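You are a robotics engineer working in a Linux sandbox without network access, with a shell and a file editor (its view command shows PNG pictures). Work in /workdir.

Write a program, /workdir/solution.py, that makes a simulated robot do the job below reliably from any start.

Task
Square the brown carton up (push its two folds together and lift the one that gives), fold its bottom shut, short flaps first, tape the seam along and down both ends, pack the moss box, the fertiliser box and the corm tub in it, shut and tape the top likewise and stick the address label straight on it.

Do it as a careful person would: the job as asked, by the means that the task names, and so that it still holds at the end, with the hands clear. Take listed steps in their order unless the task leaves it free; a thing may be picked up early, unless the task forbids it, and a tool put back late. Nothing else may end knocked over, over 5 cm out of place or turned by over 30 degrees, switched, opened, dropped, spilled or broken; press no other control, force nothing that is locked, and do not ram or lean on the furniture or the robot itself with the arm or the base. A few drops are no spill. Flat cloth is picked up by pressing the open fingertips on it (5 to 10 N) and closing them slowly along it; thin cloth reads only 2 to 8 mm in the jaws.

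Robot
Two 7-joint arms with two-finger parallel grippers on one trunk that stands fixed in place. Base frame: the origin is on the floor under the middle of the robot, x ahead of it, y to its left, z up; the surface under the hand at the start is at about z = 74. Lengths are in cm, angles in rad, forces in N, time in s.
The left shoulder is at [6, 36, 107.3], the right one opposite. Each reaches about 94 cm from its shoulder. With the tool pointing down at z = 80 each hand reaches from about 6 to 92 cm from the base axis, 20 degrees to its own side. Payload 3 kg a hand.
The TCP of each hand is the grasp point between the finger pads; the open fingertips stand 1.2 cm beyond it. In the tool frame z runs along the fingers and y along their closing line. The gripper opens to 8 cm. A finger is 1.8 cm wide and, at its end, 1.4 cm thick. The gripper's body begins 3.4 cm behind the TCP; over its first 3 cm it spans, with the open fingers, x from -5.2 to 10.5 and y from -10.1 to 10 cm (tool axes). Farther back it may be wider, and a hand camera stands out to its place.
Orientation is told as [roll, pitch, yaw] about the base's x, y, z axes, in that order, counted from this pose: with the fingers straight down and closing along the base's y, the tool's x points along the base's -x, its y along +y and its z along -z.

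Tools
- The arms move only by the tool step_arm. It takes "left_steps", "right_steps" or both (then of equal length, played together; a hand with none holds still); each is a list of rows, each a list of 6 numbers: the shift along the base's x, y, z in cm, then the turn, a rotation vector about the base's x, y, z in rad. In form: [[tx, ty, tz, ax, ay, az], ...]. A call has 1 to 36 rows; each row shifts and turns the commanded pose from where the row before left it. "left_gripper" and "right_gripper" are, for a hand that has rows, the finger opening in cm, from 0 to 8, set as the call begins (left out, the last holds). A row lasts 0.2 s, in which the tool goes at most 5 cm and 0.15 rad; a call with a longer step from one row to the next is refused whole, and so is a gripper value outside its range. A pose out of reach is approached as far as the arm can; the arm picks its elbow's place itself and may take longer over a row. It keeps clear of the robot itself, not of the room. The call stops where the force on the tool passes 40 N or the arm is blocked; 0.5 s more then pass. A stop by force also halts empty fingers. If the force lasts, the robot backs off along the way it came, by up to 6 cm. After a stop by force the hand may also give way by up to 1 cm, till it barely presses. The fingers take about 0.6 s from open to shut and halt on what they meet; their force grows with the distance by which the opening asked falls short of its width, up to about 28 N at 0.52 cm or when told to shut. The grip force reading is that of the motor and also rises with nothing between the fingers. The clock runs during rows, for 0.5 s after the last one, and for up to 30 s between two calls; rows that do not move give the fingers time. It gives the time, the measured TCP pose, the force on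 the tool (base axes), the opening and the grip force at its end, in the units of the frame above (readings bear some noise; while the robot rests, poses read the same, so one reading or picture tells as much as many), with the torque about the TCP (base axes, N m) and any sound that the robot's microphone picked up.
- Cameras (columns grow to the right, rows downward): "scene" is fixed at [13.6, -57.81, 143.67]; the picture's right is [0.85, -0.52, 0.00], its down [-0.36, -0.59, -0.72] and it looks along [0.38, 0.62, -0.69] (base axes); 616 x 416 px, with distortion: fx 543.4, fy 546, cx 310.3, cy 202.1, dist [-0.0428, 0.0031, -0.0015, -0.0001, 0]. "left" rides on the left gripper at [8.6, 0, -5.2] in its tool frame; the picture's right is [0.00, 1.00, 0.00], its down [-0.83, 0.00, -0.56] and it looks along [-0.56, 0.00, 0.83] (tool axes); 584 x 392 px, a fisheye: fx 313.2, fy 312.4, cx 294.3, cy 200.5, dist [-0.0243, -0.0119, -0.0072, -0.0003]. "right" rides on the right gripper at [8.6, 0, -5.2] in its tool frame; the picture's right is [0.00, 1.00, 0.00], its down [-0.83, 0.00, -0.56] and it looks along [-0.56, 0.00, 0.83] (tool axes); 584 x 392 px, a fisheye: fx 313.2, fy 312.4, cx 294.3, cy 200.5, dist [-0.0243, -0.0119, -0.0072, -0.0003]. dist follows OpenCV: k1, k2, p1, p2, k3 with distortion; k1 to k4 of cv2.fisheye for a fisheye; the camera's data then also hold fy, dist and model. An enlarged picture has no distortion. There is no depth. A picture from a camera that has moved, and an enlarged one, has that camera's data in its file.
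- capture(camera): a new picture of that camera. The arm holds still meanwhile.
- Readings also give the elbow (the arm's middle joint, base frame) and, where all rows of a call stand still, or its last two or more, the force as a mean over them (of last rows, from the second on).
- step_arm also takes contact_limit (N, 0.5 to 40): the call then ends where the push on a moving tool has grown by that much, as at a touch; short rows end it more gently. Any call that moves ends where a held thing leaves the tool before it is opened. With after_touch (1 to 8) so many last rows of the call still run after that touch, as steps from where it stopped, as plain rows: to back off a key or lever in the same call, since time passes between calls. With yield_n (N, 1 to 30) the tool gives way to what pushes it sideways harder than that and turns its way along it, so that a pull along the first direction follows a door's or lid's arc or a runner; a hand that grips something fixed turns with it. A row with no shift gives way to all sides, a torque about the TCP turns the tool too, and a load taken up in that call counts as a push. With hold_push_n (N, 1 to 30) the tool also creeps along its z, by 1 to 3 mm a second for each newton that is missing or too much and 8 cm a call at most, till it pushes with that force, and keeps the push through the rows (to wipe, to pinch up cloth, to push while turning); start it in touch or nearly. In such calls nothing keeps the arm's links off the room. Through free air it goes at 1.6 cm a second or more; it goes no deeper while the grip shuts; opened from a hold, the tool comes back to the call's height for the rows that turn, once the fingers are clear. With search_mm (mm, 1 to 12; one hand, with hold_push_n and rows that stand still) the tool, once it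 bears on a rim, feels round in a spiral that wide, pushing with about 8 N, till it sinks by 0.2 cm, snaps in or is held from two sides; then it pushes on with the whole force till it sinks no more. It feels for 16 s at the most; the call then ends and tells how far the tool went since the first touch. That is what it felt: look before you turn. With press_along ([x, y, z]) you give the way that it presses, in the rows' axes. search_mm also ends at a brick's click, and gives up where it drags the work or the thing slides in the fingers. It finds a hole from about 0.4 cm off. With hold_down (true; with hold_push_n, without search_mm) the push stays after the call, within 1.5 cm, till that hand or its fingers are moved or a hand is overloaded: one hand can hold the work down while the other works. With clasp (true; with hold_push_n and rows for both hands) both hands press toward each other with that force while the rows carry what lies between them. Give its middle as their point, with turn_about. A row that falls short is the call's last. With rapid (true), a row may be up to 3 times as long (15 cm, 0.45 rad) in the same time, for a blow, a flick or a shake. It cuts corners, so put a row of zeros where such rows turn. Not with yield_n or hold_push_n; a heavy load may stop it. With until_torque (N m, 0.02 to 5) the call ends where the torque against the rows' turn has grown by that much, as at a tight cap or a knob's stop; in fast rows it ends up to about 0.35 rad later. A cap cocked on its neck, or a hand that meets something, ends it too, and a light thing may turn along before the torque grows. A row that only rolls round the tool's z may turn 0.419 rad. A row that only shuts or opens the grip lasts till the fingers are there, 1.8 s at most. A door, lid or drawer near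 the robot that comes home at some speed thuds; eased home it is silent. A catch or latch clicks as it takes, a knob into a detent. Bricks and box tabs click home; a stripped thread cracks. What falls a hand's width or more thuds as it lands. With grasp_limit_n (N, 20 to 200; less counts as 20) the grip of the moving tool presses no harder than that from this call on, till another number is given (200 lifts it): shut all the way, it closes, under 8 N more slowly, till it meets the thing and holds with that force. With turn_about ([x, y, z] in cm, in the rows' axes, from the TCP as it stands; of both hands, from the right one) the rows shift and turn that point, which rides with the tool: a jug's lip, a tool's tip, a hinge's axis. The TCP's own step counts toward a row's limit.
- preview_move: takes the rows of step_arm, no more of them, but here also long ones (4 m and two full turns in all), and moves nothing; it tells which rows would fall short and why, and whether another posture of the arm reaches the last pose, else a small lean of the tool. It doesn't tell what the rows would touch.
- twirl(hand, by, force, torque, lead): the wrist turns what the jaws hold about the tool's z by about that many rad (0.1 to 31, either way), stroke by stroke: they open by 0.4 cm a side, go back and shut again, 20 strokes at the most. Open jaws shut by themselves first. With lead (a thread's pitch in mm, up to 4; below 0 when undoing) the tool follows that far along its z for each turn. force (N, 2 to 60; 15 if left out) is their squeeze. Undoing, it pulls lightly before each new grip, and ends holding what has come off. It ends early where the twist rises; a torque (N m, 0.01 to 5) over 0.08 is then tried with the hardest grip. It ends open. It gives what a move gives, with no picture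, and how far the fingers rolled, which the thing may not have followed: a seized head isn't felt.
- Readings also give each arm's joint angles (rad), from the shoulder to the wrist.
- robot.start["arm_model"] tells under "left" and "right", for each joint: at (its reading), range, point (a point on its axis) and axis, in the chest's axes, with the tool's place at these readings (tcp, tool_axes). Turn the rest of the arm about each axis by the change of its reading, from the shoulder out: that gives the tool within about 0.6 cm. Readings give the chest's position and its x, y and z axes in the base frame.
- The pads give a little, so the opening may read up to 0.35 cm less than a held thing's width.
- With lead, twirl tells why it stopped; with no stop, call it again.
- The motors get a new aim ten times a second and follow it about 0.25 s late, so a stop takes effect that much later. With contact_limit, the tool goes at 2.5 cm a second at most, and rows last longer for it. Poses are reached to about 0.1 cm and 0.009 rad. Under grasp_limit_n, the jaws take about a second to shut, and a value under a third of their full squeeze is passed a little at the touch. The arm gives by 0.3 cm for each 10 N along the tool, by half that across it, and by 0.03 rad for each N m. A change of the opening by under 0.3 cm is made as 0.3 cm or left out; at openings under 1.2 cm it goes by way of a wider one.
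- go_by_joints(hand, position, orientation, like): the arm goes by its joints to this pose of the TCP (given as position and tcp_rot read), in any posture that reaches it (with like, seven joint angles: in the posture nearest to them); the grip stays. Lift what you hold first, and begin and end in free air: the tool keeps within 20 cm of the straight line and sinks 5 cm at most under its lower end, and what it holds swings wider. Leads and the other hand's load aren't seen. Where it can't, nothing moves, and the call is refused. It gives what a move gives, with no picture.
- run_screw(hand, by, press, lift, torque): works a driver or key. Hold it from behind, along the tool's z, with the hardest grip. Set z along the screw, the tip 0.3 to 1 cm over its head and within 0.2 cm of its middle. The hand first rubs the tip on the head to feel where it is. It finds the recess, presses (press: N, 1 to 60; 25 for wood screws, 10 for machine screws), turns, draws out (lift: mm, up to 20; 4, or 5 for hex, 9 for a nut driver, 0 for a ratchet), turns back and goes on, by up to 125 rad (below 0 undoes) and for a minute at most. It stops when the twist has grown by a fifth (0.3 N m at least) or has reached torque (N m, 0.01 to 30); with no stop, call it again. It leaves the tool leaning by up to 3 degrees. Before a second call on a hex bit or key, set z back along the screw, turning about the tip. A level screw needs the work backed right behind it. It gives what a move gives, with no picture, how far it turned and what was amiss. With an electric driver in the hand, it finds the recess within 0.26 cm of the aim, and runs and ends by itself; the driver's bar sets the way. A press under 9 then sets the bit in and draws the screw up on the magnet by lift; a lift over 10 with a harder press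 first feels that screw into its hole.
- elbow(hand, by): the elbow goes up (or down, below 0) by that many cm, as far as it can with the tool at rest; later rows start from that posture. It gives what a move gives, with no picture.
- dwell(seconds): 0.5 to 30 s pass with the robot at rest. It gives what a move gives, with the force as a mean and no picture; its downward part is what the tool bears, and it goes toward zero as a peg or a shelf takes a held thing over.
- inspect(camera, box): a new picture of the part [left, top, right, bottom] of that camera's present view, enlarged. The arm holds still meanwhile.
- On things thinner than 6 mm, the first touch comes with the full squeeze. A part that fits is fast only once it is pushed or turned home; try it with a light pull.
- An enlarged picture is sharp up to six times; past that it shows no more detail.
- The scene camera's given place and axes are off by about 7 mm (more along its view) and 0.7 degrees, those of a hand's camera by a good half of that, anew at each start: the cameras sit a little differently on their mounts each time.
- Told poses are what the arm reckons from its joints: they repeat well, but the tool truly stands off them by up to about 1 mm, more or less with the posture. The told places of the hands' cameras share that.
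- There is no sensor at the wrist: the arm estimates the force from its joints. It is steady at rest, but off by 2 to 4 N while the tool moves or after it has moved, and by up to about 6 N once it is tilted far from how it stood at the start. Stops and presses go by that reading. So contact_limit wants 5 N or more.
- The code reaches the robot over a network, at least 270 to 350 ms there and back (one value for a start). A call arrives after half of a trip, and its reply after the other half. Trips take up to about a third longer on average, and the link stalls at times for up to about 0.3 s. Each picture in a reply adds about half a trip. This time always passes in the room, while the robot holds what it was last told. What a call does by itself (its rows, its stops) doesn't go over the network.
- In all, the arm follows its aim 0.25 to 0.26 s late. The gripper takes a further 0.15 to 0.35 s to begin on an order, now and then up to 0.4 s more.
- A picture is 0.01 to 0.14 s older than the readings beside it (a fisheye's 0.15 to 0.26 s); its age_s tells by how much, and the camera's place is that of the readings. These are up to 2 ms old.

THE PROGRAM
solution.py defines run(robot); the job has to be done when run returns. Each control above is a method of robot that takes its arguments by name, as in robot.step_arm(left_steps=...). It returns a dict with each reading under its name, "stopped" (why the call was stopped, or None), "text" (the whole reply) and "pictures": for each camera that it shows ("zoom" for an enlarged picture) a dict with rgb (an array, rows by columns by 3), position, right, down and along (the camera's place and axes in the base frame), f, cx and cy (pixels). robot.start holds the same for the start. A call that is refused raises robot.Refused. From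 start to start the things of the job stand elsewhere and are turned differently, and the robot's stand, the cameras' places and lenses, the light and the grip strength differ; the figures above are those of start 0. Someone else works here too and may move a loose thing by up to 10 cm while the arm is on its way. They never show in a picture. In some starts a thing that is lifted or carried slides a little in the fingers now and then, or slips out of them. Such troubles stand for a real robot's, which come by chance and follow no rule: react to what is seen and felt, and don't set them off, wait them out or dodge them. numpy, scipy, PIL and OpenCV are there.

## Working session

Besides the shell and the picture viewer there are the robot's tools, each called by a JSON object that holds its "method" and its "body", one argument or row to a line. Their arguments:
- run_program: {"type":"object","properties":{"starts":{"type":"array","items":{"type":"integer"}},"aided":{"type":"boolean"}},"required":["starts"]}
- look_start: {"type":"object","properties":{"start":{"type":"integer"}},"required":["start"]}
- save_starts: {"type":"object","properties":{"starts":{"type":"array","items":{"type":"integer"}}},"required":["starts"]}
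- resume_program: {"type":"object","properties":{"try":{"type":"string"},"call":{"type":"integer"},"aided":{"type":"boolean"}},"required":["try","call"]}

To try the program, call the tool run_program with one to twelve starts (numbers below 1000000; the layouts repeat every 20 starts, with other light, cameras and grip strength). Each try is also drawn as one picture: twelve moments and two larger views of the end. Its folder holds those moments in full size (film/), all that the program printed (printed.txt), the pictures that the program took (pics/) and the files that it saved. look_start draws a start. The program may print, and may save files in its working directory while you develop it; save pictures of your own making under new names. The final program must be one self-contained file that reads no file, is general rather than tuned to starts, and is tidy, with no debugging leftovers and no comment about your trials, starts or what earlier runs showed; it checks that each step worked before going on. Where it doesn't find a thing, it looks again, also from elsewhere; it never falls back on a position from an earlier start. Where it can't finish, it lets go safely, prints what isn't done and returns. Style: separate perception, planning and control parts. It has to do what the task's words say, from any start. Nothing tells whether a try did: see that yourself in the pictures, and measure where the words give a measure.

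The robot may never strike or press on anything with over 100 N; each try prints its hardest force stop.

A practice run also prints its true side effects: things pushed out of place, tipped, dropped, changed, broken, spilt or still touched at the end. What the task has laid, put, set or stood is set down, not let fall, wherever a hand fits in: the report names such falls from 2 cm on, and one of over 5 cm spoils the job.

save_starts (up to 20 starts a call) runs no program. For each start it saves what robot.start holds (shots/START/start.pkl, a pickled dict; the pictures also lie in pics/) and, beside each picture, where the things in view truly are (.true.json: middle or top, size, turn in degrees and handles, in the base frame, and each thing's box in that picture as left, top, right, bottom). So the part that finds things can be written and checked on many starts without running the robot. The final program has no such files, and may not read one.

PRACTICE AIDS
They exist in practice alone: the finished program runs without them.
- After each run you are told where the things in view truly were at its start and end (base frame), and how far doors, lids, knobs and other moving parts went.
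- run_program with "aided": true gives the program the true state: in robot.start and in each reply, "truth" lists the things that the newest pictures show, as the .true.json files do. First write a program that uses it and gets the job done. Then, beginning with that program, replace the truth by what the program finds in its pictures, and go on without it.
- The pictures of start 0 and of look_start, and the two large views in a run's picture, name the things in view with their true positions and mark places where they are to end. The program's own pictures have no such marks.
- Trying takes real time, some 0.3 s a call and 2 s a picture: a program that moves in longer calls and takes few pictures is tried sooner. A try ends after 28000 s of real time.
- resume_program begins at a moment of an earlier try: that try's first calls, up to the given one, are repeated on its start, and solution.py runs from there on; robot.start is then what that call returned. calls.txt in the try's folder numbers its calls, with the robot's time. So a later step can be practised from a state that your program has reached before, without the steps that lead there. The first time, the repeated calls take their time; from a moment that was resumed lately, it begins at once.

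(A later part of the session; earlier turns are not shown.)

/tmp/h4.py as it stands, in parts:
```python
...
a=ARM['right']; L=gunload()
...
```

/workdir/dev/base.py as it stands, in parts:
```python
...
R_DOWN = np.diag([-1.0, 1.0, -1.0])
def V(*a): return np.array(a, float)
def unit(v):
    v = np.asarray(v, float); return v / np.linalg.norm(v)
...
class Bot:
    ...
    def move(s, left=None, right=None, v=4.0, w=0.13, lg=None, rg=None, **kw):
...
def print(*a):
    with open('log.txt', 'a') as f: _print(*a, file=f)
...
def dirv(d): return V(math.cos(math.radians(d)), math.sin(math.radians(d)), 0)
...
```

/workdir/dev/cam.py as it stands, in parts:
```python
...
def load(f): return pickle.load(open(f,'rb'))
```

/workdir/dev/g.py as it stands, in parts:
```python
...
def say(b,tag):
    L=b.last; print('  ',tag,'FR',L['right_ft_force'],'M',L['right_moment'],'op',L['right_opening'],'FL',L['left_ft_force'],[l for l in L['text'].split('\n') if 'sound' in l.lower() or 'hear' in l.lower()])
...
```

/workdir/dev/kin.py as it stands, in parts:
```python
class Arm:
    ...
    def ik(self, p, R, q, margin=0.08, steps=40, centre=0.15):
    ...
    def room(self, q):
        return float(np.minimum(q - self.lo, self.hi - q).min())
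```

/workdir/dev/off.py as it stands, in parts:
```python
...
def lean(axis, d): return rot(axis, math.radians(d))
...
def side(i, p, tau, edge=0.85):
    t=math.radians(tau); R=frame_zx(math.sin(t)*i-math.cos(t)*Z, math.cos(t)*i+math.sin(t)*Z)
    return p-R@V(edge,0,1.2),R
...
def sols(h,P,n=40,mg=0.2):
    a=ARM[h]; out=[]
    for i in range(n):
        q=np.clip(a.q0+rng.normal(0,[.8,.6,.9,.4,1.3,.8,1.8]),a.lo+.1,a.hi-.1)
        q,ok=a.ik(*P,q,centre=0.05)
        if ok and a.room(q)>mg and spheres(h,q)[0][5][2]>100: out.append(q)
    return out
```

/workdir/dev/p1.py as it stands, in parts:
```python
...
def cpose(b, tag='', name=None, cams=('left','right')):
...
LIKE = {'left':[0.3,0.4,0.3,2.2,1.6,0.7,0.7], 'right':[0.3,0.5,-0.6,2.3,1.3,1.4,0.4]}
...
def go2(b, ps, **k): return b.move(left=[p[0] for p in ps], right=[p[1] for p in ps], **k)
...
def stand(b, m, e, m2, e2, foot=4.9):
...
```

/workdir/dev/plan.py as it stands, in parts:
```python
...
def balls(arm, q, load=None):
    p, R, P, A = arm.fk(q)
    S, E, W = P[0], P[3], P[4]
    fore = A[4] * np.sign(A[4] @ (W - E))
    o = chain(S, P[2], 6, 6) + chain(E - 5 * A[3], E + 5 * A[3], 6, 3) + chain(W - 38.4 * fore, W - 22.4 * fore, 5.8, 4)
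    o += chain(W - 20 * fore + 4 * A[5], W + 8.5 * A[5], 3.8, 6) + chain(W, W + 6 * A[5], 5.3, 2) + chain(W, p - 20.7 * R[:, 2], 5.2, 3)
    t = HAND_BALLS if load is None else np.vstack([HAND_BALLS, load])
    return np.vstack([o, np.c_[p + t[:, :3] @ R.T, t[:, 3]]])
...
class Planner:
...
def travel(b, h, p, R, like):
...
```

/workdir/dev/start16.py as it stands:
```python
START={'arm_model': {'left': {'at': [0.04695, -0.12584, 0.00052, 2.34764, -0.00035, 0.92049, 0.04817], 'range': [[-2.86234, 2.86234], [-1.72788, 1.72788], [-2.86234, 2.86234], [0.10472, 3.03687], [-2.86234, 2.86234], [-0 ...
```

```bash
cd /workdir; cat dev/start16.py dev/p1.py dev/g.py dev/r2.py; cat dev/cam.py
```

```text
START={'arm_model': {'left': {'at': [0.04695, -0.12584, 0.00052, 2.34764, -0.00035, 0.92049, 0.04817], 'range': [[-2.86234, 2.86234], [-1.72788, 1.72788], [-2.86234, 2.86234], [0.10472, 3.03687], [-2.86234, 2.86234], [-0.57596, 3.12414], [-3.64774, 2.07694]], 'point': [[6.0, 36.0, 0.0], [6.0, 36.0, 0.0], [2.04, 36.19, 31.35], [10.21, 35.8, 32.39], [45.72, 34.11, 15.68], [45.72, 34.11, 15.68], [54.5, 33.69, 4.98]], 'axis': [[0.0, 0.0, -1.0], [0.047, 0.9989, 0.0], [0.1254, -0.0059, -0.9921], [0.0475, 0.9989, 0.0001], [-0.7946, 0.0378, 0.6059], [0.0477, 0.9989, 0.0003], [0.0006, -0.0003, 1.0]], 'slides': [False, False, False, False, False, False, False], 'tcp': [54.5, 33.7, -5.02], 'tool_axes': [[-1.0, -0.0005, 0.0006], [-0.0005, 1.0, 0.0003], [-0.0006, 0.0003, -1.0]]}, 'right': {'at': [0.16685, -0.11502, 0.09844, 2.28202, 0.01414, 0.97424, 0.25604], 'range': [[-2.86234, 2.86234], [-1.72788, 1.72788], [-2.86234, 2.86234], [0.10472, 3.03687], [-2.86234, 2.86234], [-0.57596, 3.12414], [-3.64774, 2.07694]], 'point': [[6.0, -36.0, 0.0], [6.0, -36.0, 0.0], [2.42, -36.6, 31.39], [10.33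, -34.45, 32.33], [45.51, -25.08, 17.58], [45.51, -25.08, 17.58], [54.02, -22.85, 6.88]], 'axis': [[0.0, 0.0, 1.0], [-0.1661, 0.9861, 0.0], [-0.1132, -0.0191, 0.9934], [-0.2616, 0.9651, -0.0113], [0.8, 0.2103, -0.5619], [-0.2539, 0.9672, 0.0005], [-0.0002, 0.0004, -1.0]], 'slides': [False, False, False, False, False, False, False], 'tcp': [54.01, -22.84, -3.12], 'tool_axes': [[-1.0, -0.0007, 0.0002], [-0.0007, 1.0, 0.0004], [-0.0002, 0.0004, -1.0]]}}, 'chest position': [-0.0, -0.0, 107.3], 'chest axes': [[1.0, 0.0004, 0.0], [-0.0004, 1.0, 0.0], [0.0, 0.0, 1.0]]}
def lean(axis, d): return rot(axis, math.radians(d))
def cpose(b, tag='', name=None, cams=('left','right')):
    T = tru(b, tag, cams=cams, name=name); g = lambda n: T.get('brown carton '+n)
    e = t = None
    for n,s in (('front top flap',1),('front bottom flap',-1),('back top flap',-1),('back bottom flap',1)):
        if g(n): e = s*unit(g(n)['axis']); break
    for n in ('left wall','right wall','back wall'):
        if g(n): t = -unit(g(n)['axis'])
    n = np.cross(e,t)
    if g('left wall') and g('right wall'): m = (V(*g('left wall')['centre'])+V(*g('right wall')['centre']))/2
    elif 'brown carton' in T and g('back wall'): m = (V(*T['brown carton']['centre'])+V(*g('back wall')['centre']))/2
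    elif g('back wall'): m = V(*g('back wall')['centre'])-6.675*n
    else: m = V(*T['brown carton']['centre'])+6.675*n
    print('   m', np.round(m,2), 'e', np.round(e,2), 't', np.round(t,2))
    return m, e, t
def drag(b, c, e, c2, e2):
    def P(c,e,z): 
        R = frame_zx(-Z,-e); return (c-6*e+(z+1.05)*Z,R),(c+16*e+(z+1.45)*Z,R)
    def go(ps,**k): return b.move(left=[p[0] for p in ps], right=[p[1] for p in ps], **k)
    go([P(c,e,14)],lg=5,rg=5); go([P(c,e,2)],v=2); go([P(c,e,1.2)],v=0.3)
    go([P(c,e,0.6)],v=0.15); print('drag', b.force('left'), b.force('right'))
    go([P(c2,e2,0.6)],v=1,w=0.05); print('drag', b.force('left'), b.force('right'))
    go([P(c2,e2,6)],v=2)
def square(b, c, e, top=133):
    a = np.cross(Z,e)
    R0 = frame_zx(-Z, -e)
    RLf = lambda t: lean(a,-t)@R0
    RR = lean(a, 4)@R0
    le = lambda R: R@V(-0.85,0,1.2)
    re = RR@V(0.85,0,1.2)
    O = c - 10*e
    def L(s, t=4, z=0.25): return (O+s*e+z*Z-le(RLf(t)), RLf(t))
    def Rr(s, z): return (O+s*e+z*Z-re, RR)
    b.move(left=L(-1,z=6), right=Rr(34,6), lg=3, rg=3)
    b.move(left=L(-1,z=2), right=Rr(34,2), v=2)
    b.move(left=[L(-1),L(-0.1)], right=[Rr(34,.9),Rr(33.3,.9)], v=0.3)
    b.move(right=Rr(30,.9), v=0.15, contact_limit=6)
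    w = (b.cmd['right'][0]+re-O)@e; print('touch at', w)
    def rep(tag):
        r = b.pose('right')[0]+re-O
        tru(b,tag+' %.2f %.2f'%(r@e,r[2]), cams=('right',))
    def both(t, pre, tl=4, zl=0.25, dz=0.1):
        t = math.radians(t)
        return L(-0.1+13*(1-math.cos(t))+pre/2, tl, zl), Rr(w-pre/2, 0.35+dz+13*math.sin(t))
    def go(ps, **k): b.move(left=[p[0] for p in ps], right=[p[1] for p in ps], **k)
    go([both(2,1.4)], v=0.2)
    go([both(8,1.4)], v=0.3); rep('a8')
    go([both(12,1.4),both(20,1.1),both(30,.8,4,.35),both(40,.7,10,.7),both(50,.5,17,.9)], v=0.7); rep('a50')
    go([both(60,.3,23,1.05),both(70,.2,27,1.15),both(79,.1,27,1.15)], v=0.7, w=0.06); rep('a79')
    s0 = 13*(1-math.cos(math.radians(79)))
    def arc(t, dn=0):
        t = math.radians(t); return Rr(w-13+s0+13*math.cos(t), 0.45+13*math.sin(t)-dn)
    b.move(right=arc(79,.6), v=0.2); rep('dn')
    p,R = b.cmd['left']
    b.move(left=[(p-1*e+1*Z,R),(p-5*e+20*Z,R),(p-14*e+25*Z,R0)], v=2)
    b.move(right=[arc(t,.55) for t in (90,100)]+[arc(110,.3),arc(120,0),arc(128,-.1)], v=1); rep('a128')
    b.move(right=[arc(138,-.15)], v=0.15, contact_limit=8); rep('top')
    b.move(right=[arc(t,-.15) for t in (130,120,110,100,90)], v=1); rep('b90')
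    p = b.cmd['right'][0]
    b.move(right=[(p+1*e+1*Z,RR),(p+3*e+14*Z,RR)], v=1.5)
LIKE = {'left':[0.3,0.4,0.3,2.2,1.6,0.7,0.7], 'right':[0.3,0.5,-0.6,2.3,1.3,1.4,0.4]}
def side(i, p, tau, sw=0, edge=0.85, ax=None):
    t=math.radians(tau); R=frame_zx(math.sin(t)*i-math.cos(t)*Z, math.cos(t)*i+math.sin(t)*Z)
    if sw: R = lean(ax,sw)@R
    return p-R@V(edge,0,1.2),R
def go2(b, ps, **k): return b.move(left=[p[0] for p in ps], right=[p[1] for p in ps], **k)
def to_sides(b, m, e):
    for h,i in (('left',e),('right',-e)):
        p = m-20*i; p[2]=108
        b.joints(h,*side(i,p,55),like=LIKE[h])
def turn(b, m, e, half0, half1, off, sgn, m2, e2, sw0=45):
    """half0/half1: (half depth, half height) before; off: clasp point (forward, up) from m; sgn +1 tips away from robot"""
    f = np.cross(Z,e)
    def P(mm, ee, ang, w, sw):
        ff = np.cross(Z,ee); Q = lean(-ee, sgn*ang)
        p = mm + Q@(off[0]*ff+off[1]*Z)
        return side(ee,p-w*ee,63,sgn*sw,ax=-ee), side(-ee,p+w*ee,63,sgn*sw,ax=-ee)
    hi = m+0; hi[2] = 100
    go2(b,[P(hi,e,0,13,-sw0),P(m,e,0,13,-sw0)],lg=5,rg=5, v=3)
    go2(b,[P(m,e,0,11,-sw0)],v=1); go2(b,[P(m,e,0,9.85,-sw0)],v=0.2)
    cpose(b,'clasp')
    path=[]
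    for ang in range(0,91,10):
        k=ang/90; r=math.radians(ang); mm=m+(m2-m)*k; ee=unit(e+(e2-e)*k)
        mm[2]=74+half0[1]*math.cos(r)+half0[0]*math.sin(r)+0.8
        path.append(P(mm,ee,ang,9.85,ang-sw0))
    go2(b,path,v=1.5,w=0.1); cpose(b,'turned',name='turned')
    mm[2]=74+half0[0]+0.05
    go2(b,[P(mm,e2,90,9.85,90-sw0)],v=0.2); cpose(b,'down')
    go2(b,[P(mm,e2,90,10.8,90-sw0)],v=0.3); go2(b,[P(mm,e2,90,13,90-sw0)],v=1)
    hi = mm+0; hi[2]=100
    go2(b,[P(hi,e2,90,14,45-0*sw0),P(hi,e2,90,14,0)])
def flap_pose(h, i, half, ang, r, tau, shift=0):
    a=math.radians(ang); t=math.radians(tau)
    p = h-half*i + r*(math.sin(a)*i+math.cos(a)*Z) + 0.35*(-math.cos(a)*i+math.sin(a)*Z) + shift*np.cross(Z,i)
    return side(i,p,tau,edge=-0.85 if ang>90-tau else 0.85)
def short_flaps(b, m, e, a0=-25):
    h = m+4.2*Z
    P = lambda *a: [flap_pose(h,i,10,*a) for i in (e,-e)]
    go2(b,[P(a0,4.5,60)],lg=4,rg=4, v=2)
    go2(b,[P(0,4,60),P(20,3.6,56),P(40,3,52),P(60,2.7,50),P(90,2.4,48),P(120,2.3,46)],v=0.5)
    go2(b,[P(150,2.3,44)],v=0.15); b.last=b.r.dwell(seconds=8)
    go2(b,[P(100,2.3,44),[(p-5*R[:,2]+2*Z,R) for p,R in P(100,2.3,44)]],v=0.5)
    go2(b,[[side(i,h-18*i+18*Z,50) for i in (e,-e)]])
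def spin(P): return P[0], P[1]@np.diag([-1.,-1,1])
def long_flaps(b, m, e, a0=-25):
    h = m+4.55*Z; f=np.cross(Z,e)
    P = lambda a,r: [flap_pose(h,f,6.5,a,r,55,shift=1.5), spin(flap_pose(h,-f,6.5,a,r,20,shift=1.5))]
    l,r = P(a0,5)
    b.joints('right',r[0]+V(2,-8,14),r[1],like=[0.2,0.3,0,1.8,0,1.5,-3.0])
    b.joints('left',l[0]+V(-3,4,12),l[1],like=[1.0,0.1,0.3,2.4,-1.4,1.0,-0.8]); b.show()
    go2(b,[[(l[0]+5*Z,l[1]),(r[0]+5*Z,r[1])],P(a0,5)],v=2,lg=7,rg=7)
    go2(b,[P(0,5),P(15,4.7)],v=0.5)
    for a,r in ((25,4.5),(35,4.2),(50,3.8),(80,3),(95,3)):
        go2(b,[P(a,r)],v=0.3); tru(b,'l%d'%a,cams=('left',))
    b.last=b.r.dwell(seconds=6); tru(b,'l92',cams=('left','right','scene'),name='l92')
    go2(b,[P(60,3.4),P(20,5),P(-10,12)],v=1)
def stand(b, m, e, m2, e2, foot=4.9):
    def P(k, back=0, lift=0):
        ang=90*k; r=math.radians(ang); ee=unit(e+(e2-e)*k); f=np.cross(Z,ee); Q=lean(-ee,ang)
        mm=m+(m2-m)*k; mm[2]=74+6.85*math.cos(r)+foot*math.sin(r)+lift
        R=Q@lean(-ee,-60)@frame_zy(-Z,ee)
        return mm+Q@(-10.17*ee-9.7*f+2*Z)-back*R[:,2], R
    p,R=P(0,5); travel(b,'left',p+V(0,4,14),R,[1.1,0.3,0.3,2.3,-1.6,1.1,-0.5]); b.move(left=(p,R),lg=3,v=3)
    b.move(left=P(0,3),v=2); b.move(left=P(0),v=1)
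    b.move(left=P(0),lg=0); b.last=b.r.dwell(seconds=1)
    b.move(left=[P(k/9,lift=min(3,k)) for k in range(1,10)],v=1.5,w=0.08); cpose(b,'k',cams=('left',))
    b.move(left=P(1,lift=0.6),v=1); b.move(left=P(1,lift=0.05),v=0.2)
    b.move(left=[P(1)]*4,lg=3); b.move(left=P(1,10),v=2)
GU=-5.0
def take_gun(b):
    b.joints('right',V(50,-42,104),R_DOWN,like=[0,0,0,2.2,0,1,0])
    G = tru(b,'gun',cams=('right',))['green tape gun']
    g = V(*G['centre']); u = dirv(G['yaw']); v = np.cross(Z,u)
    P = g + GU*u - 1.8*v; R = frame_zx(-Z, -u)
    b.move(right=(P+8*Z,R), rg=6)
    b.move(right=(P+1*Z,R), v=2); b.move(right=(P,R), v=0.4)
    b.move(right=(P,R), rg=0); b.last=b.r.dwell(seconds=1)
    b.move(right=(P+18*Z,R), v=1); b.move(right=(P+32*Z,R), v=2); b.last=b.r.dwell(seconds=1); guntruth(b,'lift', name='g2')
    guntruth(b,'lift','scene')
def setG(b,be,gu):
    be=math.radians(be); u=V(-math.cos(be),0,math.sin(be)); v=V(0,1,0)
    b.G=np.column_stack([u,v,np.cross(u,v)]); b.roller=(14.15-gu)*u-3.25*v
def inhand(b, cams=('left','scene'), name=None, set=True):
    for cam in cams:
        rep = b.r.capture(camera=cam)
        if name: cv2.imwrite(name + '_'+cam+'.png', rep['pictures'][cam]['rgb'][:, :, ::-1])
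        G = [x for x in rep['truth'] if 'tape gun' in x['name']]
        if G: break
    else: print('   no gun seen'); return
    G=G[0]
    p,R = b.pose('right'); c=(V(*G['centre'])-p)@R
    be=math.atan2(c[2],-c[0])
    if set: setG(b,math.degrees(be),-math.hypot(c[0],c[2]))
    print('   beta %.1f len %.2f vy %.2f'%(math.degrees(be),math.hypot(c[0],c[2]),c[1]), G['yaw'],G['tilt'],[ (x['name'],x) for x in rep['truth'] if 'tape' in x['name'] and 'gun' not in x['name']])
def gpose(b, roller, d, al):
    l=math.radians(al); u=-(math.cos(l)*Z+math.sin(l)*d); v=-(math.cos(l)*d-math.sin(l)*Z)
    R=np.column_stack([u,v,np.cross(u,v)])@b.G.T
    return roller-R@b.roller, R
def say(b,tag):
    L=b.last; print('  ',tag,'FR',L['right_ft_force'],'M',L['right_moment'],'op',L['right_opening'],'FL',L['left_ft_force'],[l for l in L['text'].split('\n') if 'sound' in l.lower() or 'hear' in l.lower()])
def under(i,p,tau):
    t=math.radians(tau); R=frame_zx(math.sin(t)*i-math.cos(t)*Z, -(math.cos(t)*i+math.sin(t)*Z))
    return p-R@V(0.85,0,1.2),R
def pick_gun(b,gu=-4.2,be=17):
    b.joints('right',V(50,-42,104),R_DOWN,like=[0,0,0,2.2,0,1,0])
    G = tru(b,'gun',cams=('right',))['green tape gun']
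    g = V(*G['centre']); u = dirv(G['yaw']); v = np.cross(Z,u); t=math.radians(be)
    P = g + gu*u - 1.8*v; R = frame_zx(math.sin(t)*u-math.cos(t)*Z, -u)
    b.move(right=(P+8*Z,R), rg=4.5)
    b.move(right=(P+2*Z,R), v=2); b.move(right=(P,R), v=0.3); say(b,'at')
    b.move(right=(P,R), rg=0); b.last=b.r.dwell(seconds=1); say(b,'grip')
    b.move(right=(P+3*Z,R), v=0.5); say(b,'up')
    b.move(right=(P+28*Z,R), v=2); inhand(b,('right',),name='up')
def run(robot):
    try: main(Bot(robot), robot)
    except Abort: pass
def main(b, robot):
    m=V(50.45,-19.22,85.1); e=dirv(-81.5); f=np.cross(Z,e)
    def P(z, w, tau, sw=0):
        p = m + z*Z
        return side(e,p-w*e,tau,sw,ax=-e), side(-e,p+w*e,tau,sw,ax=-e)
    def rep(tag):
        rp=b.r.capture(camera='scene'); T={x['name']:x for x in rp['truth']}; c=T['brown carton']; print(tag,c['centre'],c['yaw'],c['tilt'],b.last['left_ft_force'],b.last['right_ft_force'],b.last['left_position'],b.last['left_opening'])
    go2(b,[P(0,12,63,-45),P(3,12,63,0)],v=1)
    for tau,op,w in ((63,5,9.85),(63,0,9.85),(80,5,9.85),(89,5,9.85),(89,5,10.1)):
        go2(b,[P(3,11.2,tau)],v=1,lg=op,rg=op); go2(b,[P(3,w,tau)],v=0.2); rep('tau%d op%d'%(tau,op))
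        go2(b,[P(4.2,w,tau)],v=0.3); rep('   lifted')
        go2(b,[P(3,w,tau)],v=0.3); rep('   down'); go2(b,[P(3,11.2,tau)],v=0.5)
import numpy as np, cv2, pickle
def axes(pic):
    C=np.column_stack([pic['right'],pic['down'],pic['along']]).astype(float)
    u,_,vt=np.linalg.svd(C); return u@vt
def project(pic,P):
    P=np.asarray(P,float); q=(P-np.asarray(pic['position']))@axes(pic)
    x,y,z=q[...,0],q[...,1],q[...,2]
    m=pic.get('model'); k=pic.get('dist')
    if m=='fisheye':
        r=np.hypot(x,y)+1e-12; th=np.arctan2(r,z); t2=th*th
        d=th*(1+t2*(k[0]+t2*(k[1]+t2*(k[2]+t2*k[3])))); a,b=x/r*d,y/r*d
    else:
        a,b=x/z,y/z
        if m=='radial':
            r2=a*a+b*b; g=1+r2*(k[0]+r2*(k[1]+r2*k[4]))
            a,b=a*g+2*k[2]*a*b+k[3]*(r2+2*a*a),b*g+k[2]*(r2+2*b*b)+2*k[3]*a*b
    return np.stack([pic['f']*a+pic['cx'],pic.get('fy',pic['f'])*b+pic['cy']],-1)
def ray(pic,uv):
    uv=np.asarray(uv,float); a=(uv[...,0]-pic['cx'])/pic['f']; b=(uv[...,1]-pic['cy'])/pic.get('fy',pic['f'])
    m=pic.get('model'); k=pic.get('dist')
    if m=='fisheye':
        d=np.hypot(a,b)+1e-12; th=d.copy()
        for _ in range(12):
            t2=th*th; th=d/(1+t2*(k[0]+t2*(k[1]+t2*(k[2]+t2*k[3]))))
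        q=np.stack([a/d*np.sin(th),b/d*np.sin(th),np.cos(th)],-1)
    else:
        if m=='radial':
            a0,b0=a,b
            for _ in range(8):
                r2=a*a+b*b; g=1+r2*(k[0]+r2*(k[1]+r2*k[4]))
                a,b=(a0-2*k[2]*a*b-k[3]*(r2+2*a*a))/g,(b0-k[2]*(r2+2*b*b)-2*k[3]*a*b)/g
        q=np.stack([a,b,np.ones_like(a)],-1); q/=np.linalg.norm(q,axis=-1,keepdims=True)
    return q@axes(pic).T
def ortho(pic,o,e1,e2,r1,r2,res):
    s=np.arange(r1[0],r1[1],res); t=np.arange(r2[1],r2[0],-res)
    S,T=np.meshgrid(s,t); P=np.asarray(o)+S[...,None]*np.asarray(e1)+T[...,None]*np.asarray(e2)
    uv=project(pic,P).astype(np.float32)
    im=cv2.remap(pic['rgb'][:,:,::-1].copy(),uv[...,0],uv[...,1],cv2.INTER_CUBIC)
    return im
def grid(im,r1,r2,res,step=1):
    im=im.copy()
    for s in range(int(np.ceil(r1[0])),int(r1[1])+1):
        if s%step: continue
        x=int((s-r1[0])/res); cv2.line(im,(x,0),(x,8),(0,255,255),1); cv2.putText(im,str(s),(x+1,20),0,0.35,(0,255,255),1)
        for t in range(int(np.ceil(r2[0])),int(r2[1])+1):
            if t%step==0: cv2.circle(im,(x,int((r2[1]-t)/res)),1,(255,255,0),-1)
    for t in range(int(np.ceil(r2[0])),int(r2[1])+1):
        if t%step==0: cv2.putText(im,str(t),(0,int((r2[1]-t)/res)+4),0,0.35,(0,255,255),1)
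    return im
def load(f): return pickle.load(open(f,'rb'))
```

View /workdir/start0/pics/000_scene.png

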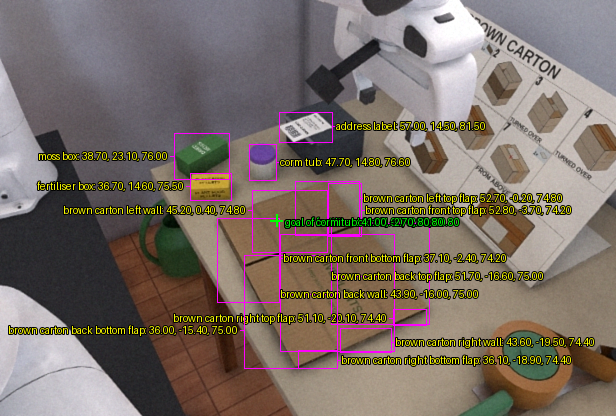

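```bash
cd /workdir; cat lg pv last mk; ls shots/16 shots/16/pics; python3 -c "
import json,glob,pickle
for s in range(20):
    T={}
    for f in glob.glob(f'shots/{s}/pics/*.true.json'):
        j=json.load(open(f))
        j=j if isinstance(j,list) else j.get('things',j)
        for x in j: T[x['name']]=x
    out=[]
    for n,x in T.items():
        if n.startswith('brown carton ') : continue
        c=x.get('centre') or x.get('top')
        out.append('%s(%.0f,%.0f|%s)'%(''.join(w[:4] for w in n.split()[-2:]),c[0],c[1],('%.0f'%x['yaw']) if 'yaw' in x else ''))
    print(s,' '.join(sorted(out)))
"
```

```text
#!/bin/bash
cd $(/workdir/last); cat log.txt | sed -E 's/[A-Z]{3}=-?0(\.[0-9])? //g' | cut -c1-240
if [ $# -gt 0 ]; then c=$1; s=$2; shift; shift; python3 /workdir/dev/tile.py /tmp/a.png $c $s $(for f in "$@"; do echo $f.png; done); fi
#!/bin/bash
cd $(/workdir/last); c=$1; s=$2; shift; shift; python3 /workdir/dev/tile.py /tmp/a.png $c $s $(for f in "$@"; do ls ./$f.png ./${f}_left.png ./${f}_right.png ./${f}_scene.png 2>/dev/null; done)
#!/bin/bash
ls -d /workdir/runs/* | sort | tail -${1:-1} | head -1
#!/bin/bash
cd /workdir; cat "$@" > solution.py
shots/16:
pics
start.pkl

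shots/16/pics:
000_left.json
000_left.png
000_left.true.json
000_right.json
000_right.png
000_right.true.json
000_scene.json
000_scene.png
000_scene.true.json
0 addrlabe(57,14|-89) browcart(45,-3|-95) cormtub(48,15|159) fertbox(37,15|-27) mossbox(39,23|105)
1 addrlabe(70,8|-92) browcart(61,-18|-107) cormtub(47,-5|-18) fertbox(59,10|144) labefeed(74,8|-92) mossbox(57,-1|-88) tapegun(60,-53|-8)
2 addrlabe(50,16|-100) browcart(36,-9|-55) cormtub(30,9|-113) fertbox(40,9|-134) labefeed(54,16|-100) mossbox(34,20|119) tapegun(45,-43|-15)
3 addrlabe(67,5|-93) browcart(64,-15|-110) cormtub(52,2|150) fertbox(57,11|-34) labefeed(71,5|-93) mossbox(45,11|62) tapegun(60,-46|7)
4 addrlabe(55,8|-92) browcart(47,-17|-93) cormtub(34,-1|114) fertbox(43,2|-102) labefeed(59,8|-92) mossbox(42,11|-105)
5 addrlabe(57,17|-90) browcart(44,-6|-106) cartleaf(80,-16|-94) cormtub(35,11|-95) fertbox(37,20|-136) labefeed(61,17|-90) mossbox(48,16|-98) tapegun(50,-36|3)
6 addrlabe(57,8|-100) browcart(42,-10|-106) cartleaf(82,-12|-100) cormtub(48,6|-69) fertbox(36,18|103) labefeed(60,8|-100) mossbox(34,8|59) tapegun(49,-45|5)
7 addrlabe(68,14|-92) browcart(55,-8|-73) cormtub(54,10|101) fertbox(62,10|-97) labefeed(72,14|-92) mossbox(51,21|-87) tapegun(65,-41|-14)
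8 addrlabe(57,24|-94) browcart(38,-2|-97) cartleaf(80,-3|-93) cormtub(35,16|-114) fertbox(47,14|150) labefeed(61,24|-94) mossbox(42,27|51) tapegun(49,-38|-14)
9 addrlabe(67,2|-83) browcart(52,-22|-58) cormtub(44,-5|-100) fertbox(58,-2|92) labefeed(71,2|-83) mossbox(47,4|81)
10 addrlabe(70,22|-79) browcart(49,-2|-106) cartleaf(87,-9|-89) cormtub(54,15|19) fertbox(63,22|89) labefeed(74,23|-79) mossbox(50,25|-130) squapost(67,-54|-90) tapegun(57,-37|6)
11 addrlabe(66,11|-83) browcart(52,-9|-88) cormtub(45,6|-26) fertbox(56,12|-96) labefeed(70,12|-83) mossbox(44,17|12) tapegun(60,-47|-1)
12 addrlabe(66,11|-88) browcart(52,-12|-95) cormtub(44,13|51) fertbox(53,4|119) labefeed(70,11|-88) mossbox(56,16|-64) tapegun(57,-43|-2)
13 addrlabe(68,7|-84) browcart(63,-15|-114) cormtub(47,-5|-19) fertbox(55,6|86) labefeed(72,8|-84) mossbox(46,12|103)
14 addrlabe(51,-2|-90) browcart(38,-24|-55) cormtub(32,-3|-58) fertbox(44,6|71) labefeed(55,-2|-90) mossbox(32,5|-91) tapegun(44,-54|14)
15 addrlabe(50,8|-89) browcart(47,-16|-91) cartleaf(77,-17|-93) cormtub(30,3|123) fertbox(40,2|29) labefeed(54,8|-89) mossbox(41,11|112) tapegun(45,-49|21)
16 addrlabe(63,18|-85) browcart(46,-9|-107) cormtub(40,20|119) fertbox(50,8|41) labefeed(67,18|-85) mossbox(51,21|-178) tapegun(52,-43|2)
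17 addrlabe(54,19|-90) browcart(46,-1|-43) cartleaf(85,-2|-88) cormtub(37,16|102) fertbox(47,24|87) labefeed(58,19|-90) mossbox(36,26|-84) tapegun(51,-36|-1)
18 addrlabe(54,8|-92) browcart(37,-14|-75) cartleaf(77,-25|-81) cormtub(46,3|83) fertbox(37,1|-7) labefeed(58,8|-92) mossbox(32,9|-79)
19 addrlabe(62,9|-101) browcart(54,-13|-89) cormtub(38,-10|-108) fertbox(55,6|-96) labefeed(66,8|-101) mossbox(45,6|-68) tapegun(54,-43|17)
```

```bash
cd /workdir; cat dev/off.py
cat > /tmp/c1.py <<'E'
import sys; sys.path.insert(0,'/workdir/dev')
for f in ('base','kin','plan','start16','p1','g'): exec(open(f'/workdir/dev/{f}.py').read())
print=_print
pl=Planner(START)
def clasp(m,e,ang,sw0,tau,w=10,off=(-4,2.5)):
    f=np.cross(Z,e); Q=lean(-e,ang); r=math.radians(ang)
    mm=m.copy(); mm[2]=74+11.05*math.cos(r)+6.85*math.sin(r)+0.8
    p=mm+Q@(off[0]*f+off[1]*Z)
    return side(e,p-w*e,tau,ang-sw0,ax=-e), side(-e,p+w*e,tau,ang-sw0,ax=-e)
rng=np.random.default_rng(0)
for m in (V(50,-19,85),V(40,-12,85),V(57,-27,85),V(40,-30,85),V(55,-10,85)):
  for sw0 in (60,):
    for k,h in enumerate(('left','right')):
        arm=pl.arm[h]; sols=[]
        for t in range(40):
            q=rng.uniform(arm.lo,arm.hi) if t else V(*LIKE[h])
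            qs=[]
            for ang in range(0,91,10):
                q,ok=arm.ik(*clasp(m,-Y,ang,sw0,82)[k],q,centre=0.1)
                if not ok: break
                qs.append(q)
            else:
                qs=np.array(qs)
                if np.abs(np.diff(qs,axis=0)).max()>0.5: continue
                low=min((lambda a:(a[:34,2]-a[:34,3]).min())(balls(arm,q)) for q in qs)
                sols.append((t,round(min(arm.room(q) for q in qs),2),round(low,1),np.round(qs[0],1).tolist(),np.round(qs[-1],1).tolist()))
        print(m,h,[s for s in sols if s[0]==0]); sols.sort(key=lambda s:-min(s[1],0.4)-0.1*min(s[2],82)); print('     ',sols[:2])
E
python3 /tmp/c1.py
```

```text
import pickle,json,sys,os
D='/workdir/dev'
exec(open(D+'/base.py').read().split('_print = print')[0]); exec(open(D+'/kin.py').read())
S0=pickle.load(open(D+'/../shots/0/start.pkl','rb'))
ARM={h:Arm(S0['arm_model'][h],V(*S0['chest position']),S0['chest axes']) for h in ('left','right')}
X,Y,Z=np.eye(3)
rng=np.random.default_rng(0)
def best(h,path,n=12):
    a=ARM[h]; out=(-1,None)
    for i in range(n):
        q=a.q0 if i==0 else np.clip(a.q0+rng.normal(0,[.7,.5,.7,.4,1.3,.8,1.8]),a.lo+.1,a.hi-.1)
        qs=[]
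        for p,R in path:
            q,ok=a.ik(p,R,q)
            if not ok or (qs and np.abs(q-qs[-1]).max()>1.0) or a.fk(q)[2][3][2]<95: break
            qs.append(q)
        else:
            m=min(a.room(q) for q in qs)
            if m>out[0]: out=(m,qs)
    return out
def dirv(d): return V(math.cos(math.radians(d)), math.sin(math.radians(d)), 0)
def lean(axis, d): return rot(axis, math.radians(d))
def rq(qs,idx=(0,-1)): return None if qs is None else [np.round(qs[i],1).tolist() for i in idx]
def skeleton(h,q):
    p,R,pts,ax=ARM[h].fk(q)
    # shoulder, elbow, wrist centre, joint 7 top, hand
    S=ARM[h].S
    return p,R,pts,ax
def closest(p1,a1,p2,a2):
    n=np.cross(a1,a2); return p1+a1*(np.cross(p2-p1,a2)@n)/(n@n)
def spheres(h,q):
    p,R,pts,ax=ARM[h].fk(q)
    S=closest(pts[0],ax[0],pts[1],ax[1]); E=closest(pts[3],ax[3],pts[2],np.cross(ax[3],ax[2])); W=closest(pts[4],ax[4],pts[5],ax[5])
    E=pts[3]+ax[3]*((S-pts[3])@ax[3])
    z=R[:,2]; top=p-z*((p-W)@z+7)
    out=[(S+(E-S)*k,7) for k in np.linspace(0,1,6)]+[(E+(W-E)*k,6.5) for k in np.linspace(0,1,7)]
    out+=[(top+(p-12*z-top)*k,5) for k in np.linspace(0,1,4)]
    out+=[(p-7*z+R[:,1]*y,3.5) for y in (-7,-3,3,7)]+[(p+R@V(9,0,-6),2)]
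    return np.array([o[0] for o in out]),np.array([o[1] for o in out])
def gap(ql,qr):
    a,ra=spheres('left',ql); c,rc=spheres('right',qr)
    d=np.linalg.norm(a[:,None]-c[None],axis=2)-ra[:,None]-rc[None]
    i=np.unravel_index(d.argmin(),d.shape); return d.min(),i
def side(i, p, tau, edge=0.85):
    t=math.radians(tau); R=frame_zx(math.sin(t)*i-math.cos(t)*Z, math.cos(t)*i+math.sin(t)*Z)
    return p-R@V(edge,0,1.2),R
def gp(roller,d,al,be=42,side=-1,gu=-5):
    be=math.radians(be); ut=V(side*math.cos(be),0,math.sin(be)); vt=V(0,-side,0); Gt=np.column_stack([ut,vt,np.cross(ut,vt)])
    l=math.radians(al); u=-(math.cos(l)*Z+math.sin(l)*d); v=-(math.cos(l)*d-math.sin(l)*Z); w=np.cross(u,v)
    return roller-(14.15-gu)*u+3.25*v, np.column_stack([u,v,w])@Gt.T
def sols(h,P,n=40,mg=0.2):
    a=ARM[h]; out=[]
    for i in range(n):
        q=np.clip(a.q0+rng.normal(0,[.8,.6,.9,.4,1.3,.8,1.8]),a.lo+.1,a.hi-.1)
        q,ok=a.ik(*P,q,centre=0.05)
        if ok and a.room(q)>mg and spheres(h,q)[0][5][2]>100: out.append(q)
    return out
[ 50. -19.  85.] left [(0, 0.7, np.float64(79.0), [0.3, 0.5, 0.3, 2.3, 2.2, 1.2, -0.9], [0.1, 0.7, 0.4, 2.0, 1.7, 1.0, 0.9])]
      [(0, 0.7, np.float64(79.0), [0.3, 0.5, 0.3, 2.3, 2.2, 1.2, -0.9], [0.1, 0.7, 0.4, 2.0, 1.7, 1.0, 0.9]), (11, 0.51, np.float64(79.0), [1.1, 0.5, -0.5, 2.3, 2.4, 1.4, -0.7], [0.7, 0.7, -0.2, 2.0, 2.0, 1.4, 1.0])]
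[ 50. -19.  85.] right [(0, 0.59, np.float64(79.0), [0.1, 0.5, -0.5, 2.4, 1.4, 1.8, -0.8], [0.2, 0.7, -0.5, 2.1, 1.4, 1.8, 0.8])]
      [(0, 0.59, np.float64(79.0), [0.1, 0.5, -0.5, 2.4, 1.4, 1.8, -0.8], [0.2, 0.7, -0.5, 2.1, 1.4, 1.8, 0.8]), (2, 0.42, np.float64(79.0), [-1.8, 1.3, 1.2, 2.6, 0.2, 0.7, -0.1], [-1.2, 0.9, 0.9, 2.2, 0.7, 1.1, 1.2])]
[ 40. -12.  85.] left [(0, 0.38, np.float64(79.0), [0.2, 0.3, 0.3, 2.7, 2.2, 1.3, -1.0], [0.0, 0.5, 0.4, 2.4, 1.8, 1.2, 0.7])]
      [(11, 0.46, np.float64(79.0), [2.4, -1.0, -2.0, 2.6, 2.0, 0.6, -1.3], [2.3, -1.3, -1.9, 2.4, 1.3, 0.4, 0.7]), (24, 0.42, np.float64(79.0), [-0.5, 0.6, 1.0, 2.6, 2.1, 1.0, -1.2], [-0.6, 0.9, 1.0, 2.4, 1.6, 0.7, 0.7])]
[ 40. -12.  85.] right [(0, 0.25, np.float64(79.0), [0.3, 0.3, -0.5, 2.8, 1.5, 1.7, -1.0], [0.3, 0.5, -0.5, 2.5, 1.4, 1.7, 0.7])]
      [(0, 0.25, np.float64(79.0), [0.3, 0.3, -0.5, 2.8, 1.5, 1.7, -1.0], [0.3, 0.5, -0.5, 2.5, 1.4, 1.7, 0.7]), (10, 0.25, np.float64(79.0), [1.0, 0.7, -1.2, 2.8, 1.7, 2.2, -1.0], [0.8, 0.8, -1.0, 2.5, 1.6, 2.1, 0.7])]
[ 57. -27.  85.] left [(0, 0.73, np.float64(79.0), [0.3, 0.7, 0.3, 1.9, 2.1, 1.0, -0.7], [0.2, 1.0, 0.5, 1.6, 1.7, 0.9, 1.1])]
      [(0, 0.73, np.float64(79.0), [0.3, 0.7, 0.3, 1.9, 2.1, 1.0, -0.7], [0.2, 1.0, 0.5, 1.6, 1.7, 0.9, 1.1]), (4, 0.75, np.float64(79.0), [0.2, 0.8, 0.5, 1.9, 2.1, 0.9, -0.8], [0.2, 1.0, 0.5, 1.6, 1.6, 0.9, 1.1])]
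[ 57. -27.  85.] right [(0, 0.86, np.float64(79.0), [-0.0, 0.6, -0.5, 2.1, 1.4, 1.9, -0.7], [0.0, 0.9, -0.5, 1.8, 1.3, 2.0, 0.9])]
      [(0, 0.86, np.float64(79.0), [-0.0, 0.6, -0.5, 2.1, 1.4, 1.9, -0.7], [0.0, 0.9, -0.5, 1.8, 1.3, 2.0, 0.9]), (4, 0.86, np.float64(79.0), [-1.1, 0.7, 0.6, 2.2, 1.0, 1.4, -0.5], [-0.7, 0.8, 0.4, 1.8, 0.9, 1.5, 1.1])]
[ 40. -30.  85.] left [(0, 0.38, np.float64(79.0), [0.5, 0.6, 0.5, 2.2, 2.5, 1.1, -1.0], [0.0, 0.9, 0.8, 2.0, 1.9, 0.7, 0.6])]
      [(2, 0.49, np.float64(79.0), [-0.3, 1.2, 1.2, 2.1, 2.3, 0.6, -1.6], [-0.2, 1.2, 1.1, 2.0, 1.7, 0.4, 0.5]), (9, 0.47, np.float64(79.0), [0.0, 0.8, 0.9, 2.2, 2.4, 0.9, -1.3], [-0.2, 1.2, 1.1, 2.0, 1.8, 0.5, 0.5])]
[ 40. -30.  85.] right [(0, 0.53, np.float64(79.0), [-0.1, 0.5, -0.7, 2.5, 1.1, 1.9, -1.0], [0.1, 0.7, -0.7, 2.2, 1.1, 2.0, 0.6])]
      [(0, 0.53, np.float64(79.0), [-0.1, 0.5, -0.7, 2.5, 1.1, 1.9, -1.0], [0.1, 0.7, -0.7, 2.2, 1.1, 2.0, 0.6]), (6, 0.46, np.float64(79.0), [-1.8, 0.7, 0.9, 2.6, 0.6, 1.3, -0.6], [-1.3, 0.7, 0.6, 2.3, 0.6, 1.4, 1.0])]
[ 55. -10.  85.] left [(0, 0.75, np.float64(79.0), [0.1, 0.5, 0.2, 2.3, 1.9, 1.3, -0.8], [0.0, 0.7, 0.3, 2.0, 1.6, 1.2, 1.0])]
      [(0, 0.75, np.float64(79.0), [0.1, 0.5, 0.2, 2.3, 1.9, 1.3, -0.8], [0.0, 0.7, 0.3, 2.0, 1.6, 1.2, 1.0]), (3, 0.55, np.float64(79.0), [1.2, 0.7, -0.9, 2.3, 2.3, 1.7, -0.5], [0.8, 0.8, -0.5, 2.0, 1.9, 1.6, 1.0])]
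[ 55. -10.  85.] right [(0, 0.66, np.float64(79.0), [0.3, 0.5, -0.4, 2.4, 1.6, 1.7, -0.7], [0.2, 0.7, -0.3, 2.1, 1.5, 1.7, 0.9])]
      [(0, 0.66, np.float64(79.0), [0.3, 0.5, -0.4, 2.4, 1.6, 1.7, -0.7], [0.2, 0.7, -0.3, 2.1, 1.5, 1.7, 0.9]), (6, 0.47, np.float64(79.0), [1.2, 1.3, -1.2, 2.5, 2.4, 2.5, -0.4], [0.7, 1.0, -0.9, 2.1, 1.8, 2.1, 1.0])]
```

```bash
cd /workdir; cat >> dev/p1.py <<'E'
def clasp_turn(b, m, e, m2, e2, tau=83, sw0=60, off=(-4,2.5), w0=9.95):
    def P(k, w, lift=0):
        ang=90*k; r=math.radians(ang); ee=unit(e+(e2-e)*k); f=np.cross(Z,ee); Q=lean(-ee,ang)
        mm=m+(m2-m)*k; mm[2]=74+11.05*math.cos(r)+6.85*math.sin(r)+lift
        p=mm+Q@(off[0]*f+off[1]*Z)
        return side(ee,p-w*ee,tau,ang-sw0,ax=-ee), side(-ee,p+w*ee,tau,ang-sw0,ax=-ee)
    for k,h in enumerate(('left','right')):
        travel(b,h,*P(0,15,12)[k],like=([0.3,0.5,0.3,2.3,2.2,1.2,-0.9],[0.1,0.5,-0.5,2.4,1.4,1.8,-0.8])[k])
    go2(b,[P(0,13)],lg=5,rg=5,v=3); go2(b,[P(0,11)],v=1); go2(b,[P(0,w0)],v=0.2); say(b,'clasp')
    go2(b,[P(0,w0,1.5)],v=0.5); cpose(b,'up',cams=('scene',))
    go2(b,[P(k/9,w0,1.5) for k in range(1,10)],v=1.5,w=0.1); cpose(b,'turned',cams=('scene',),name='turned')
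    go2(b,[P(1,w0,0.3)],v=0.3); cpose(b,'down',cams=('scene',))
    go2(b,[P(1,10.8,0.3)],v=0.3); go2(b,[P(1,13,0.3)],v=1); go2(b,[P(1,15,18)],v=3)
E
cat > dev/r2.py <<'E'
def run(robot):
    try: main(Bot(robot), robot)
    except Abort: pass
def main(b, robot):
    m=V(50.4,-19.2,85.1); e=dirv(-82)
    clasp_turn(b,m,e,V(51,-18,0),-Y)
    m,e,t=cpose(b,'lying',cams=('scene','left','right'),name='lying')
    travel(b,'right',V(45,-45,108),R_DOWN,like=[0,0,0,2.2,0,1,0])
    stand(b,m,e,V(50,-18,0),-Y)
    p,R=b.cmd['left']; b.move(left=(p+V(-3,3,10),R))
    m,e,t=cpose(b,'upright',cams=('scene','left','right'),name='upright')
E
./mkr
```

```text
(no output)
```

{"method": "resume_program", "body": {
  "try": "041_start16",
  "call": 178,
  "aided": true
}}

```text
start 16: the program ran to its end; ended at 415 s after 40 calls; force stops 0; side effects: none; picture: runs/045_start16/film.png
truly, at the start (base frame, cm): brown carton middle [46.3, -8.7, 74.2], turned -107.0 degrees; moss box middle [50.7, 20.8, 76.0], turned -178.0 degrees; brown carton inside top [42.5, -7.5, 80.8], turned -107.0 degrees; fertiliser box middle [50.4, 8.2, 75.5], turned 41.0 degrees; corm tub middle [40.1, 19.6, 76.6], turned 119.0 degrees; address label middle [63.3, 18.0, 81.5], turned -85.0 degrees; brown carton back top flap middle [50.1, -23.4, 75.0], turned to 0.0 degrees (shut 90.0, open 0.0); brown carton right top flap middle [48.7, -26.6, 74.4], turned to -0.0 degrees (shut 90.0, open 0.0); brown carton back wall middle [42.6, -21.1, 75.0], turned to 178.0 degrees (shut 90.0, open 0.0); label feeder middle [67.2, 18.3, 77.7], turned -85.0 degrees; brown carton front top flap middle [53.9, -11.0, 74.2], turned to 0.0 degrees (shut 90.0, open 0.0); brown carton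 right wall middle [41.5, -24.5, 74.4], turned to 2.0 degrees (shut 90.0, open 0.0); brown carton left top flap middle [54.5, -7.5, 74.8], turned to 0.0 degrees (shut 90.0, open 0.0); green tape gun middle [51.8, -42.9, 76.9], turned 2.0 degrees; brown carton left wall middle [47.3, -5.3, 74.8], turned to 2.0 degrees (shut 90.0, open 0.0); brown carton back bottom flap middle [35.0, -18.8, 75.0], turned to 0.0 degrees (shut 90.0, open 0.0)
truly, at the end (base frame, cm): brown carton middle [56.5, -18.1, 78.7], turned -91.0 degrees; moss box middle [50.7, 20.8, 76.0], turned -178.0 degrees; fertiliser box middle [56.1, 6.1, 75.5], turned 39.0 degrees; corm tub middle [40.1, 19.6, 76.6], turned 119.0 degrees; address label middle [63.3, 18.0, 81.5], turned -85.0 degrees; brown carton left top flap middle [50.0, -7.8, 86.2], turned to -0.7 degrees (shut 90.0, open 0.0); brown carton front top flap middle [56.4, -18.1, 86.6], turned to 1.0 degrees (shut 90.0, open 0.0); brown carton back top flap middle [43.2, -18.0, 86.6], turned to 1.0 degrees (shut 90.0, open 0.0); brown carton right top flap middle [49.7, -28.2, 86.2], turned to -0.0 degrees (shut 90.0, open 0.0); brown carton left wall middle [50.0, -7.9, 78.7], turned to 89.1 degrees (shut 90.0, open 0.0); green tape gun middle [51.9, -43.1, 76.9], turned 2.0 degrees; brown carton back wall middle [43.1, -18.0, 78.7], turned to 90.9 degrees (shut 90.0, open 0.0); brown carton left bottom flap middle [50.0, -11.2, 74.6], turned to 89.9 degrees (shut 90.0, open 0.0); brown carton right wall middle [49.7, -28.2, 78.7], turned to 89.1 degrees (shut 90.0, open 0.0); square post middle [61.7, -59.5, 83.2], turned -90.0 degrees; seedling pot middle [44.5, -59.5, 78.0], turned 170.0 degrees
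truly, parts that move: brown carton back top flap turns from 90 (shut) to 0 (open) degrees: 0 at the start, 0 to 1 on the way, 1 at the end; brown carton right top flap turns from 90 (shut) to 0 (open) degrees: -0 at the start, -0 to -0 on the way, -0 at the end; brown carton back wall turns from 90 (shut) to 0 (open) degrees: 178 at the start, 90.9 to 178 on the way, 90.9 at the end; brown carton front top flap turns from 90 (shut) to 0 (open) degrees: 0 at the start, 0 to 1.8 on the way, 1 at the end; brown carton right wall turns from 90 (shut) to 0 (open) degrees: 2 at the start, 2 to 89.1 on the way, 89.1 at the end; brown carton left top flap turns from 90 (shut) to 0 (open) degrees: 0 at the start, -4.4 to 0.1 on the way, -0.7 at the end; brown carton left wall turns from 90 (shut) to 0 (open) degrees: 2 at the start, 2 to 89.1 on the way, 89.1 at the end; brown carton back bottom flap turns from 90 (shut) to 0 (open) degrees: 0 at the start, 0 to 90.3 on the way, 90.1 at the end
```

```bash
cd /workdir; ./lg; rm -f /tmp/a.png; ./pv 3 0.7 turned lying upright; tail -3 $(./last)/calls.txt | cut -c1-200
```

```text
   travel left 2 1 dq 0.0 [0.2, 0.1, 0.4, 2.5, 2.3, 1.1, -0.7]
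   travel right 2 2 dq 0.04 [0.1, 0.3, -0.6, 2.3, 1.2, 1.9, -0.6]
   clasp FR [4.7, -9.4, -1.4] M [-0.41, 0.03, 0.34] op 4.99 FL [-0.7, 9.1, 0.6] []
## up C[43.7, -20.2, 86.6] y-82.0 t90 BBF=90.2 BW=90.9 FBF=90.3 FTF=1 LBF=90 LW=89.1 RBF=90 RW=89.1  FL [0.1, 9.4, -3.6] FR [5.3, -8.3, -2.3]
   m [ 50.4 -19.3  86.5] e [ 0.14 -0.99  0.01] t [-0.   -0.01 -1.  ]
## turned C[51.3, -18.0, 89.0] y-90.0 t176 BBF=90.2 BTF=1 BW=90.9 FBF=90.3 FTF=1 LBF=90 LW=89.1 RBF=90 RW=89.1  FL [0.4, 9.4, -1.6] FR [3.2, -7.3, -0.3]
   m [ 50.9 -18.1  82.3] e [-0.01 -1.    0.  ] t [-1.    0.01  0.06]
## down C[51.3, -18.0, 87.9] y-90.0 t177 BBF=90.2 BTF=1 BW=90.9 FBF=90.3 FTF=1 LBF=90 LW=89.1 RBF=90 RW=89.1  FL [0.2, 9.1, -0.8] FR [2.5, -7.7, -0.6]
   m [ 50.9 -18.1  81.2] e [-0.01 -1.    0.  ] t [-1.    0.01  0.06]
## lying C[50.8, -18.0, 87.5] y-91.0 t180 BBF=90.2 BTF=1 BW=90.9 FBF=90.3 FTF=1 LBF=90 LW=89.1 RBF=90 RW=89.1  FL [0.3, 0.4, -1.2] FR [1.6, -1.7, -1.7]
   m [ 50.8  -18.1   80.85] e [-0.02 -1.    0.  ] t [-1.    0.02 -0.  ]
   travel right 2 1 dq 0.01 [-0.1, -0.5, -0.1, 2.5, -0.1, 1.1, -0.2]
   travel left 2 2 dq 0.1 [0.9, -0.1, 0.2, 2.5, -1.6, 0.9, -0.8]
## k C[56.4, -17.7, 81.0] y-91.0 t90 BBF=90.1 BTF=1 BW=90.9 FBF=90.3 FTF=1 LBF=89.9 LTF=-4.4 LW=89.1 RW=89.1  FL [-1.1, 0.7, -0.5] FR [1.2, -1.2, -1.3]
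   m [ 49.75 -17.65  81.05] e [-0.02 -1.   -0.08] t [-0.   -0.08  1.  ]
## upright C[56.5, -18.1, 78.7] y-91.0 t90 BBF=90.1 BTF=1 BW=90.9 FBF=90.3 FTF=1 LBF=89.9 LW=89.1 RW=89.1  FL [-1.5, 2.0, -0.1] FR [0.2, 0.8, -0.1]
   m [ 49.85 -18.05  78.7 ] e [-0.02 -1.    0.  ] t [-0. -0.  1.]
216 413.7 s capture
217 414.2 s capture
218 414.9 s capture
```

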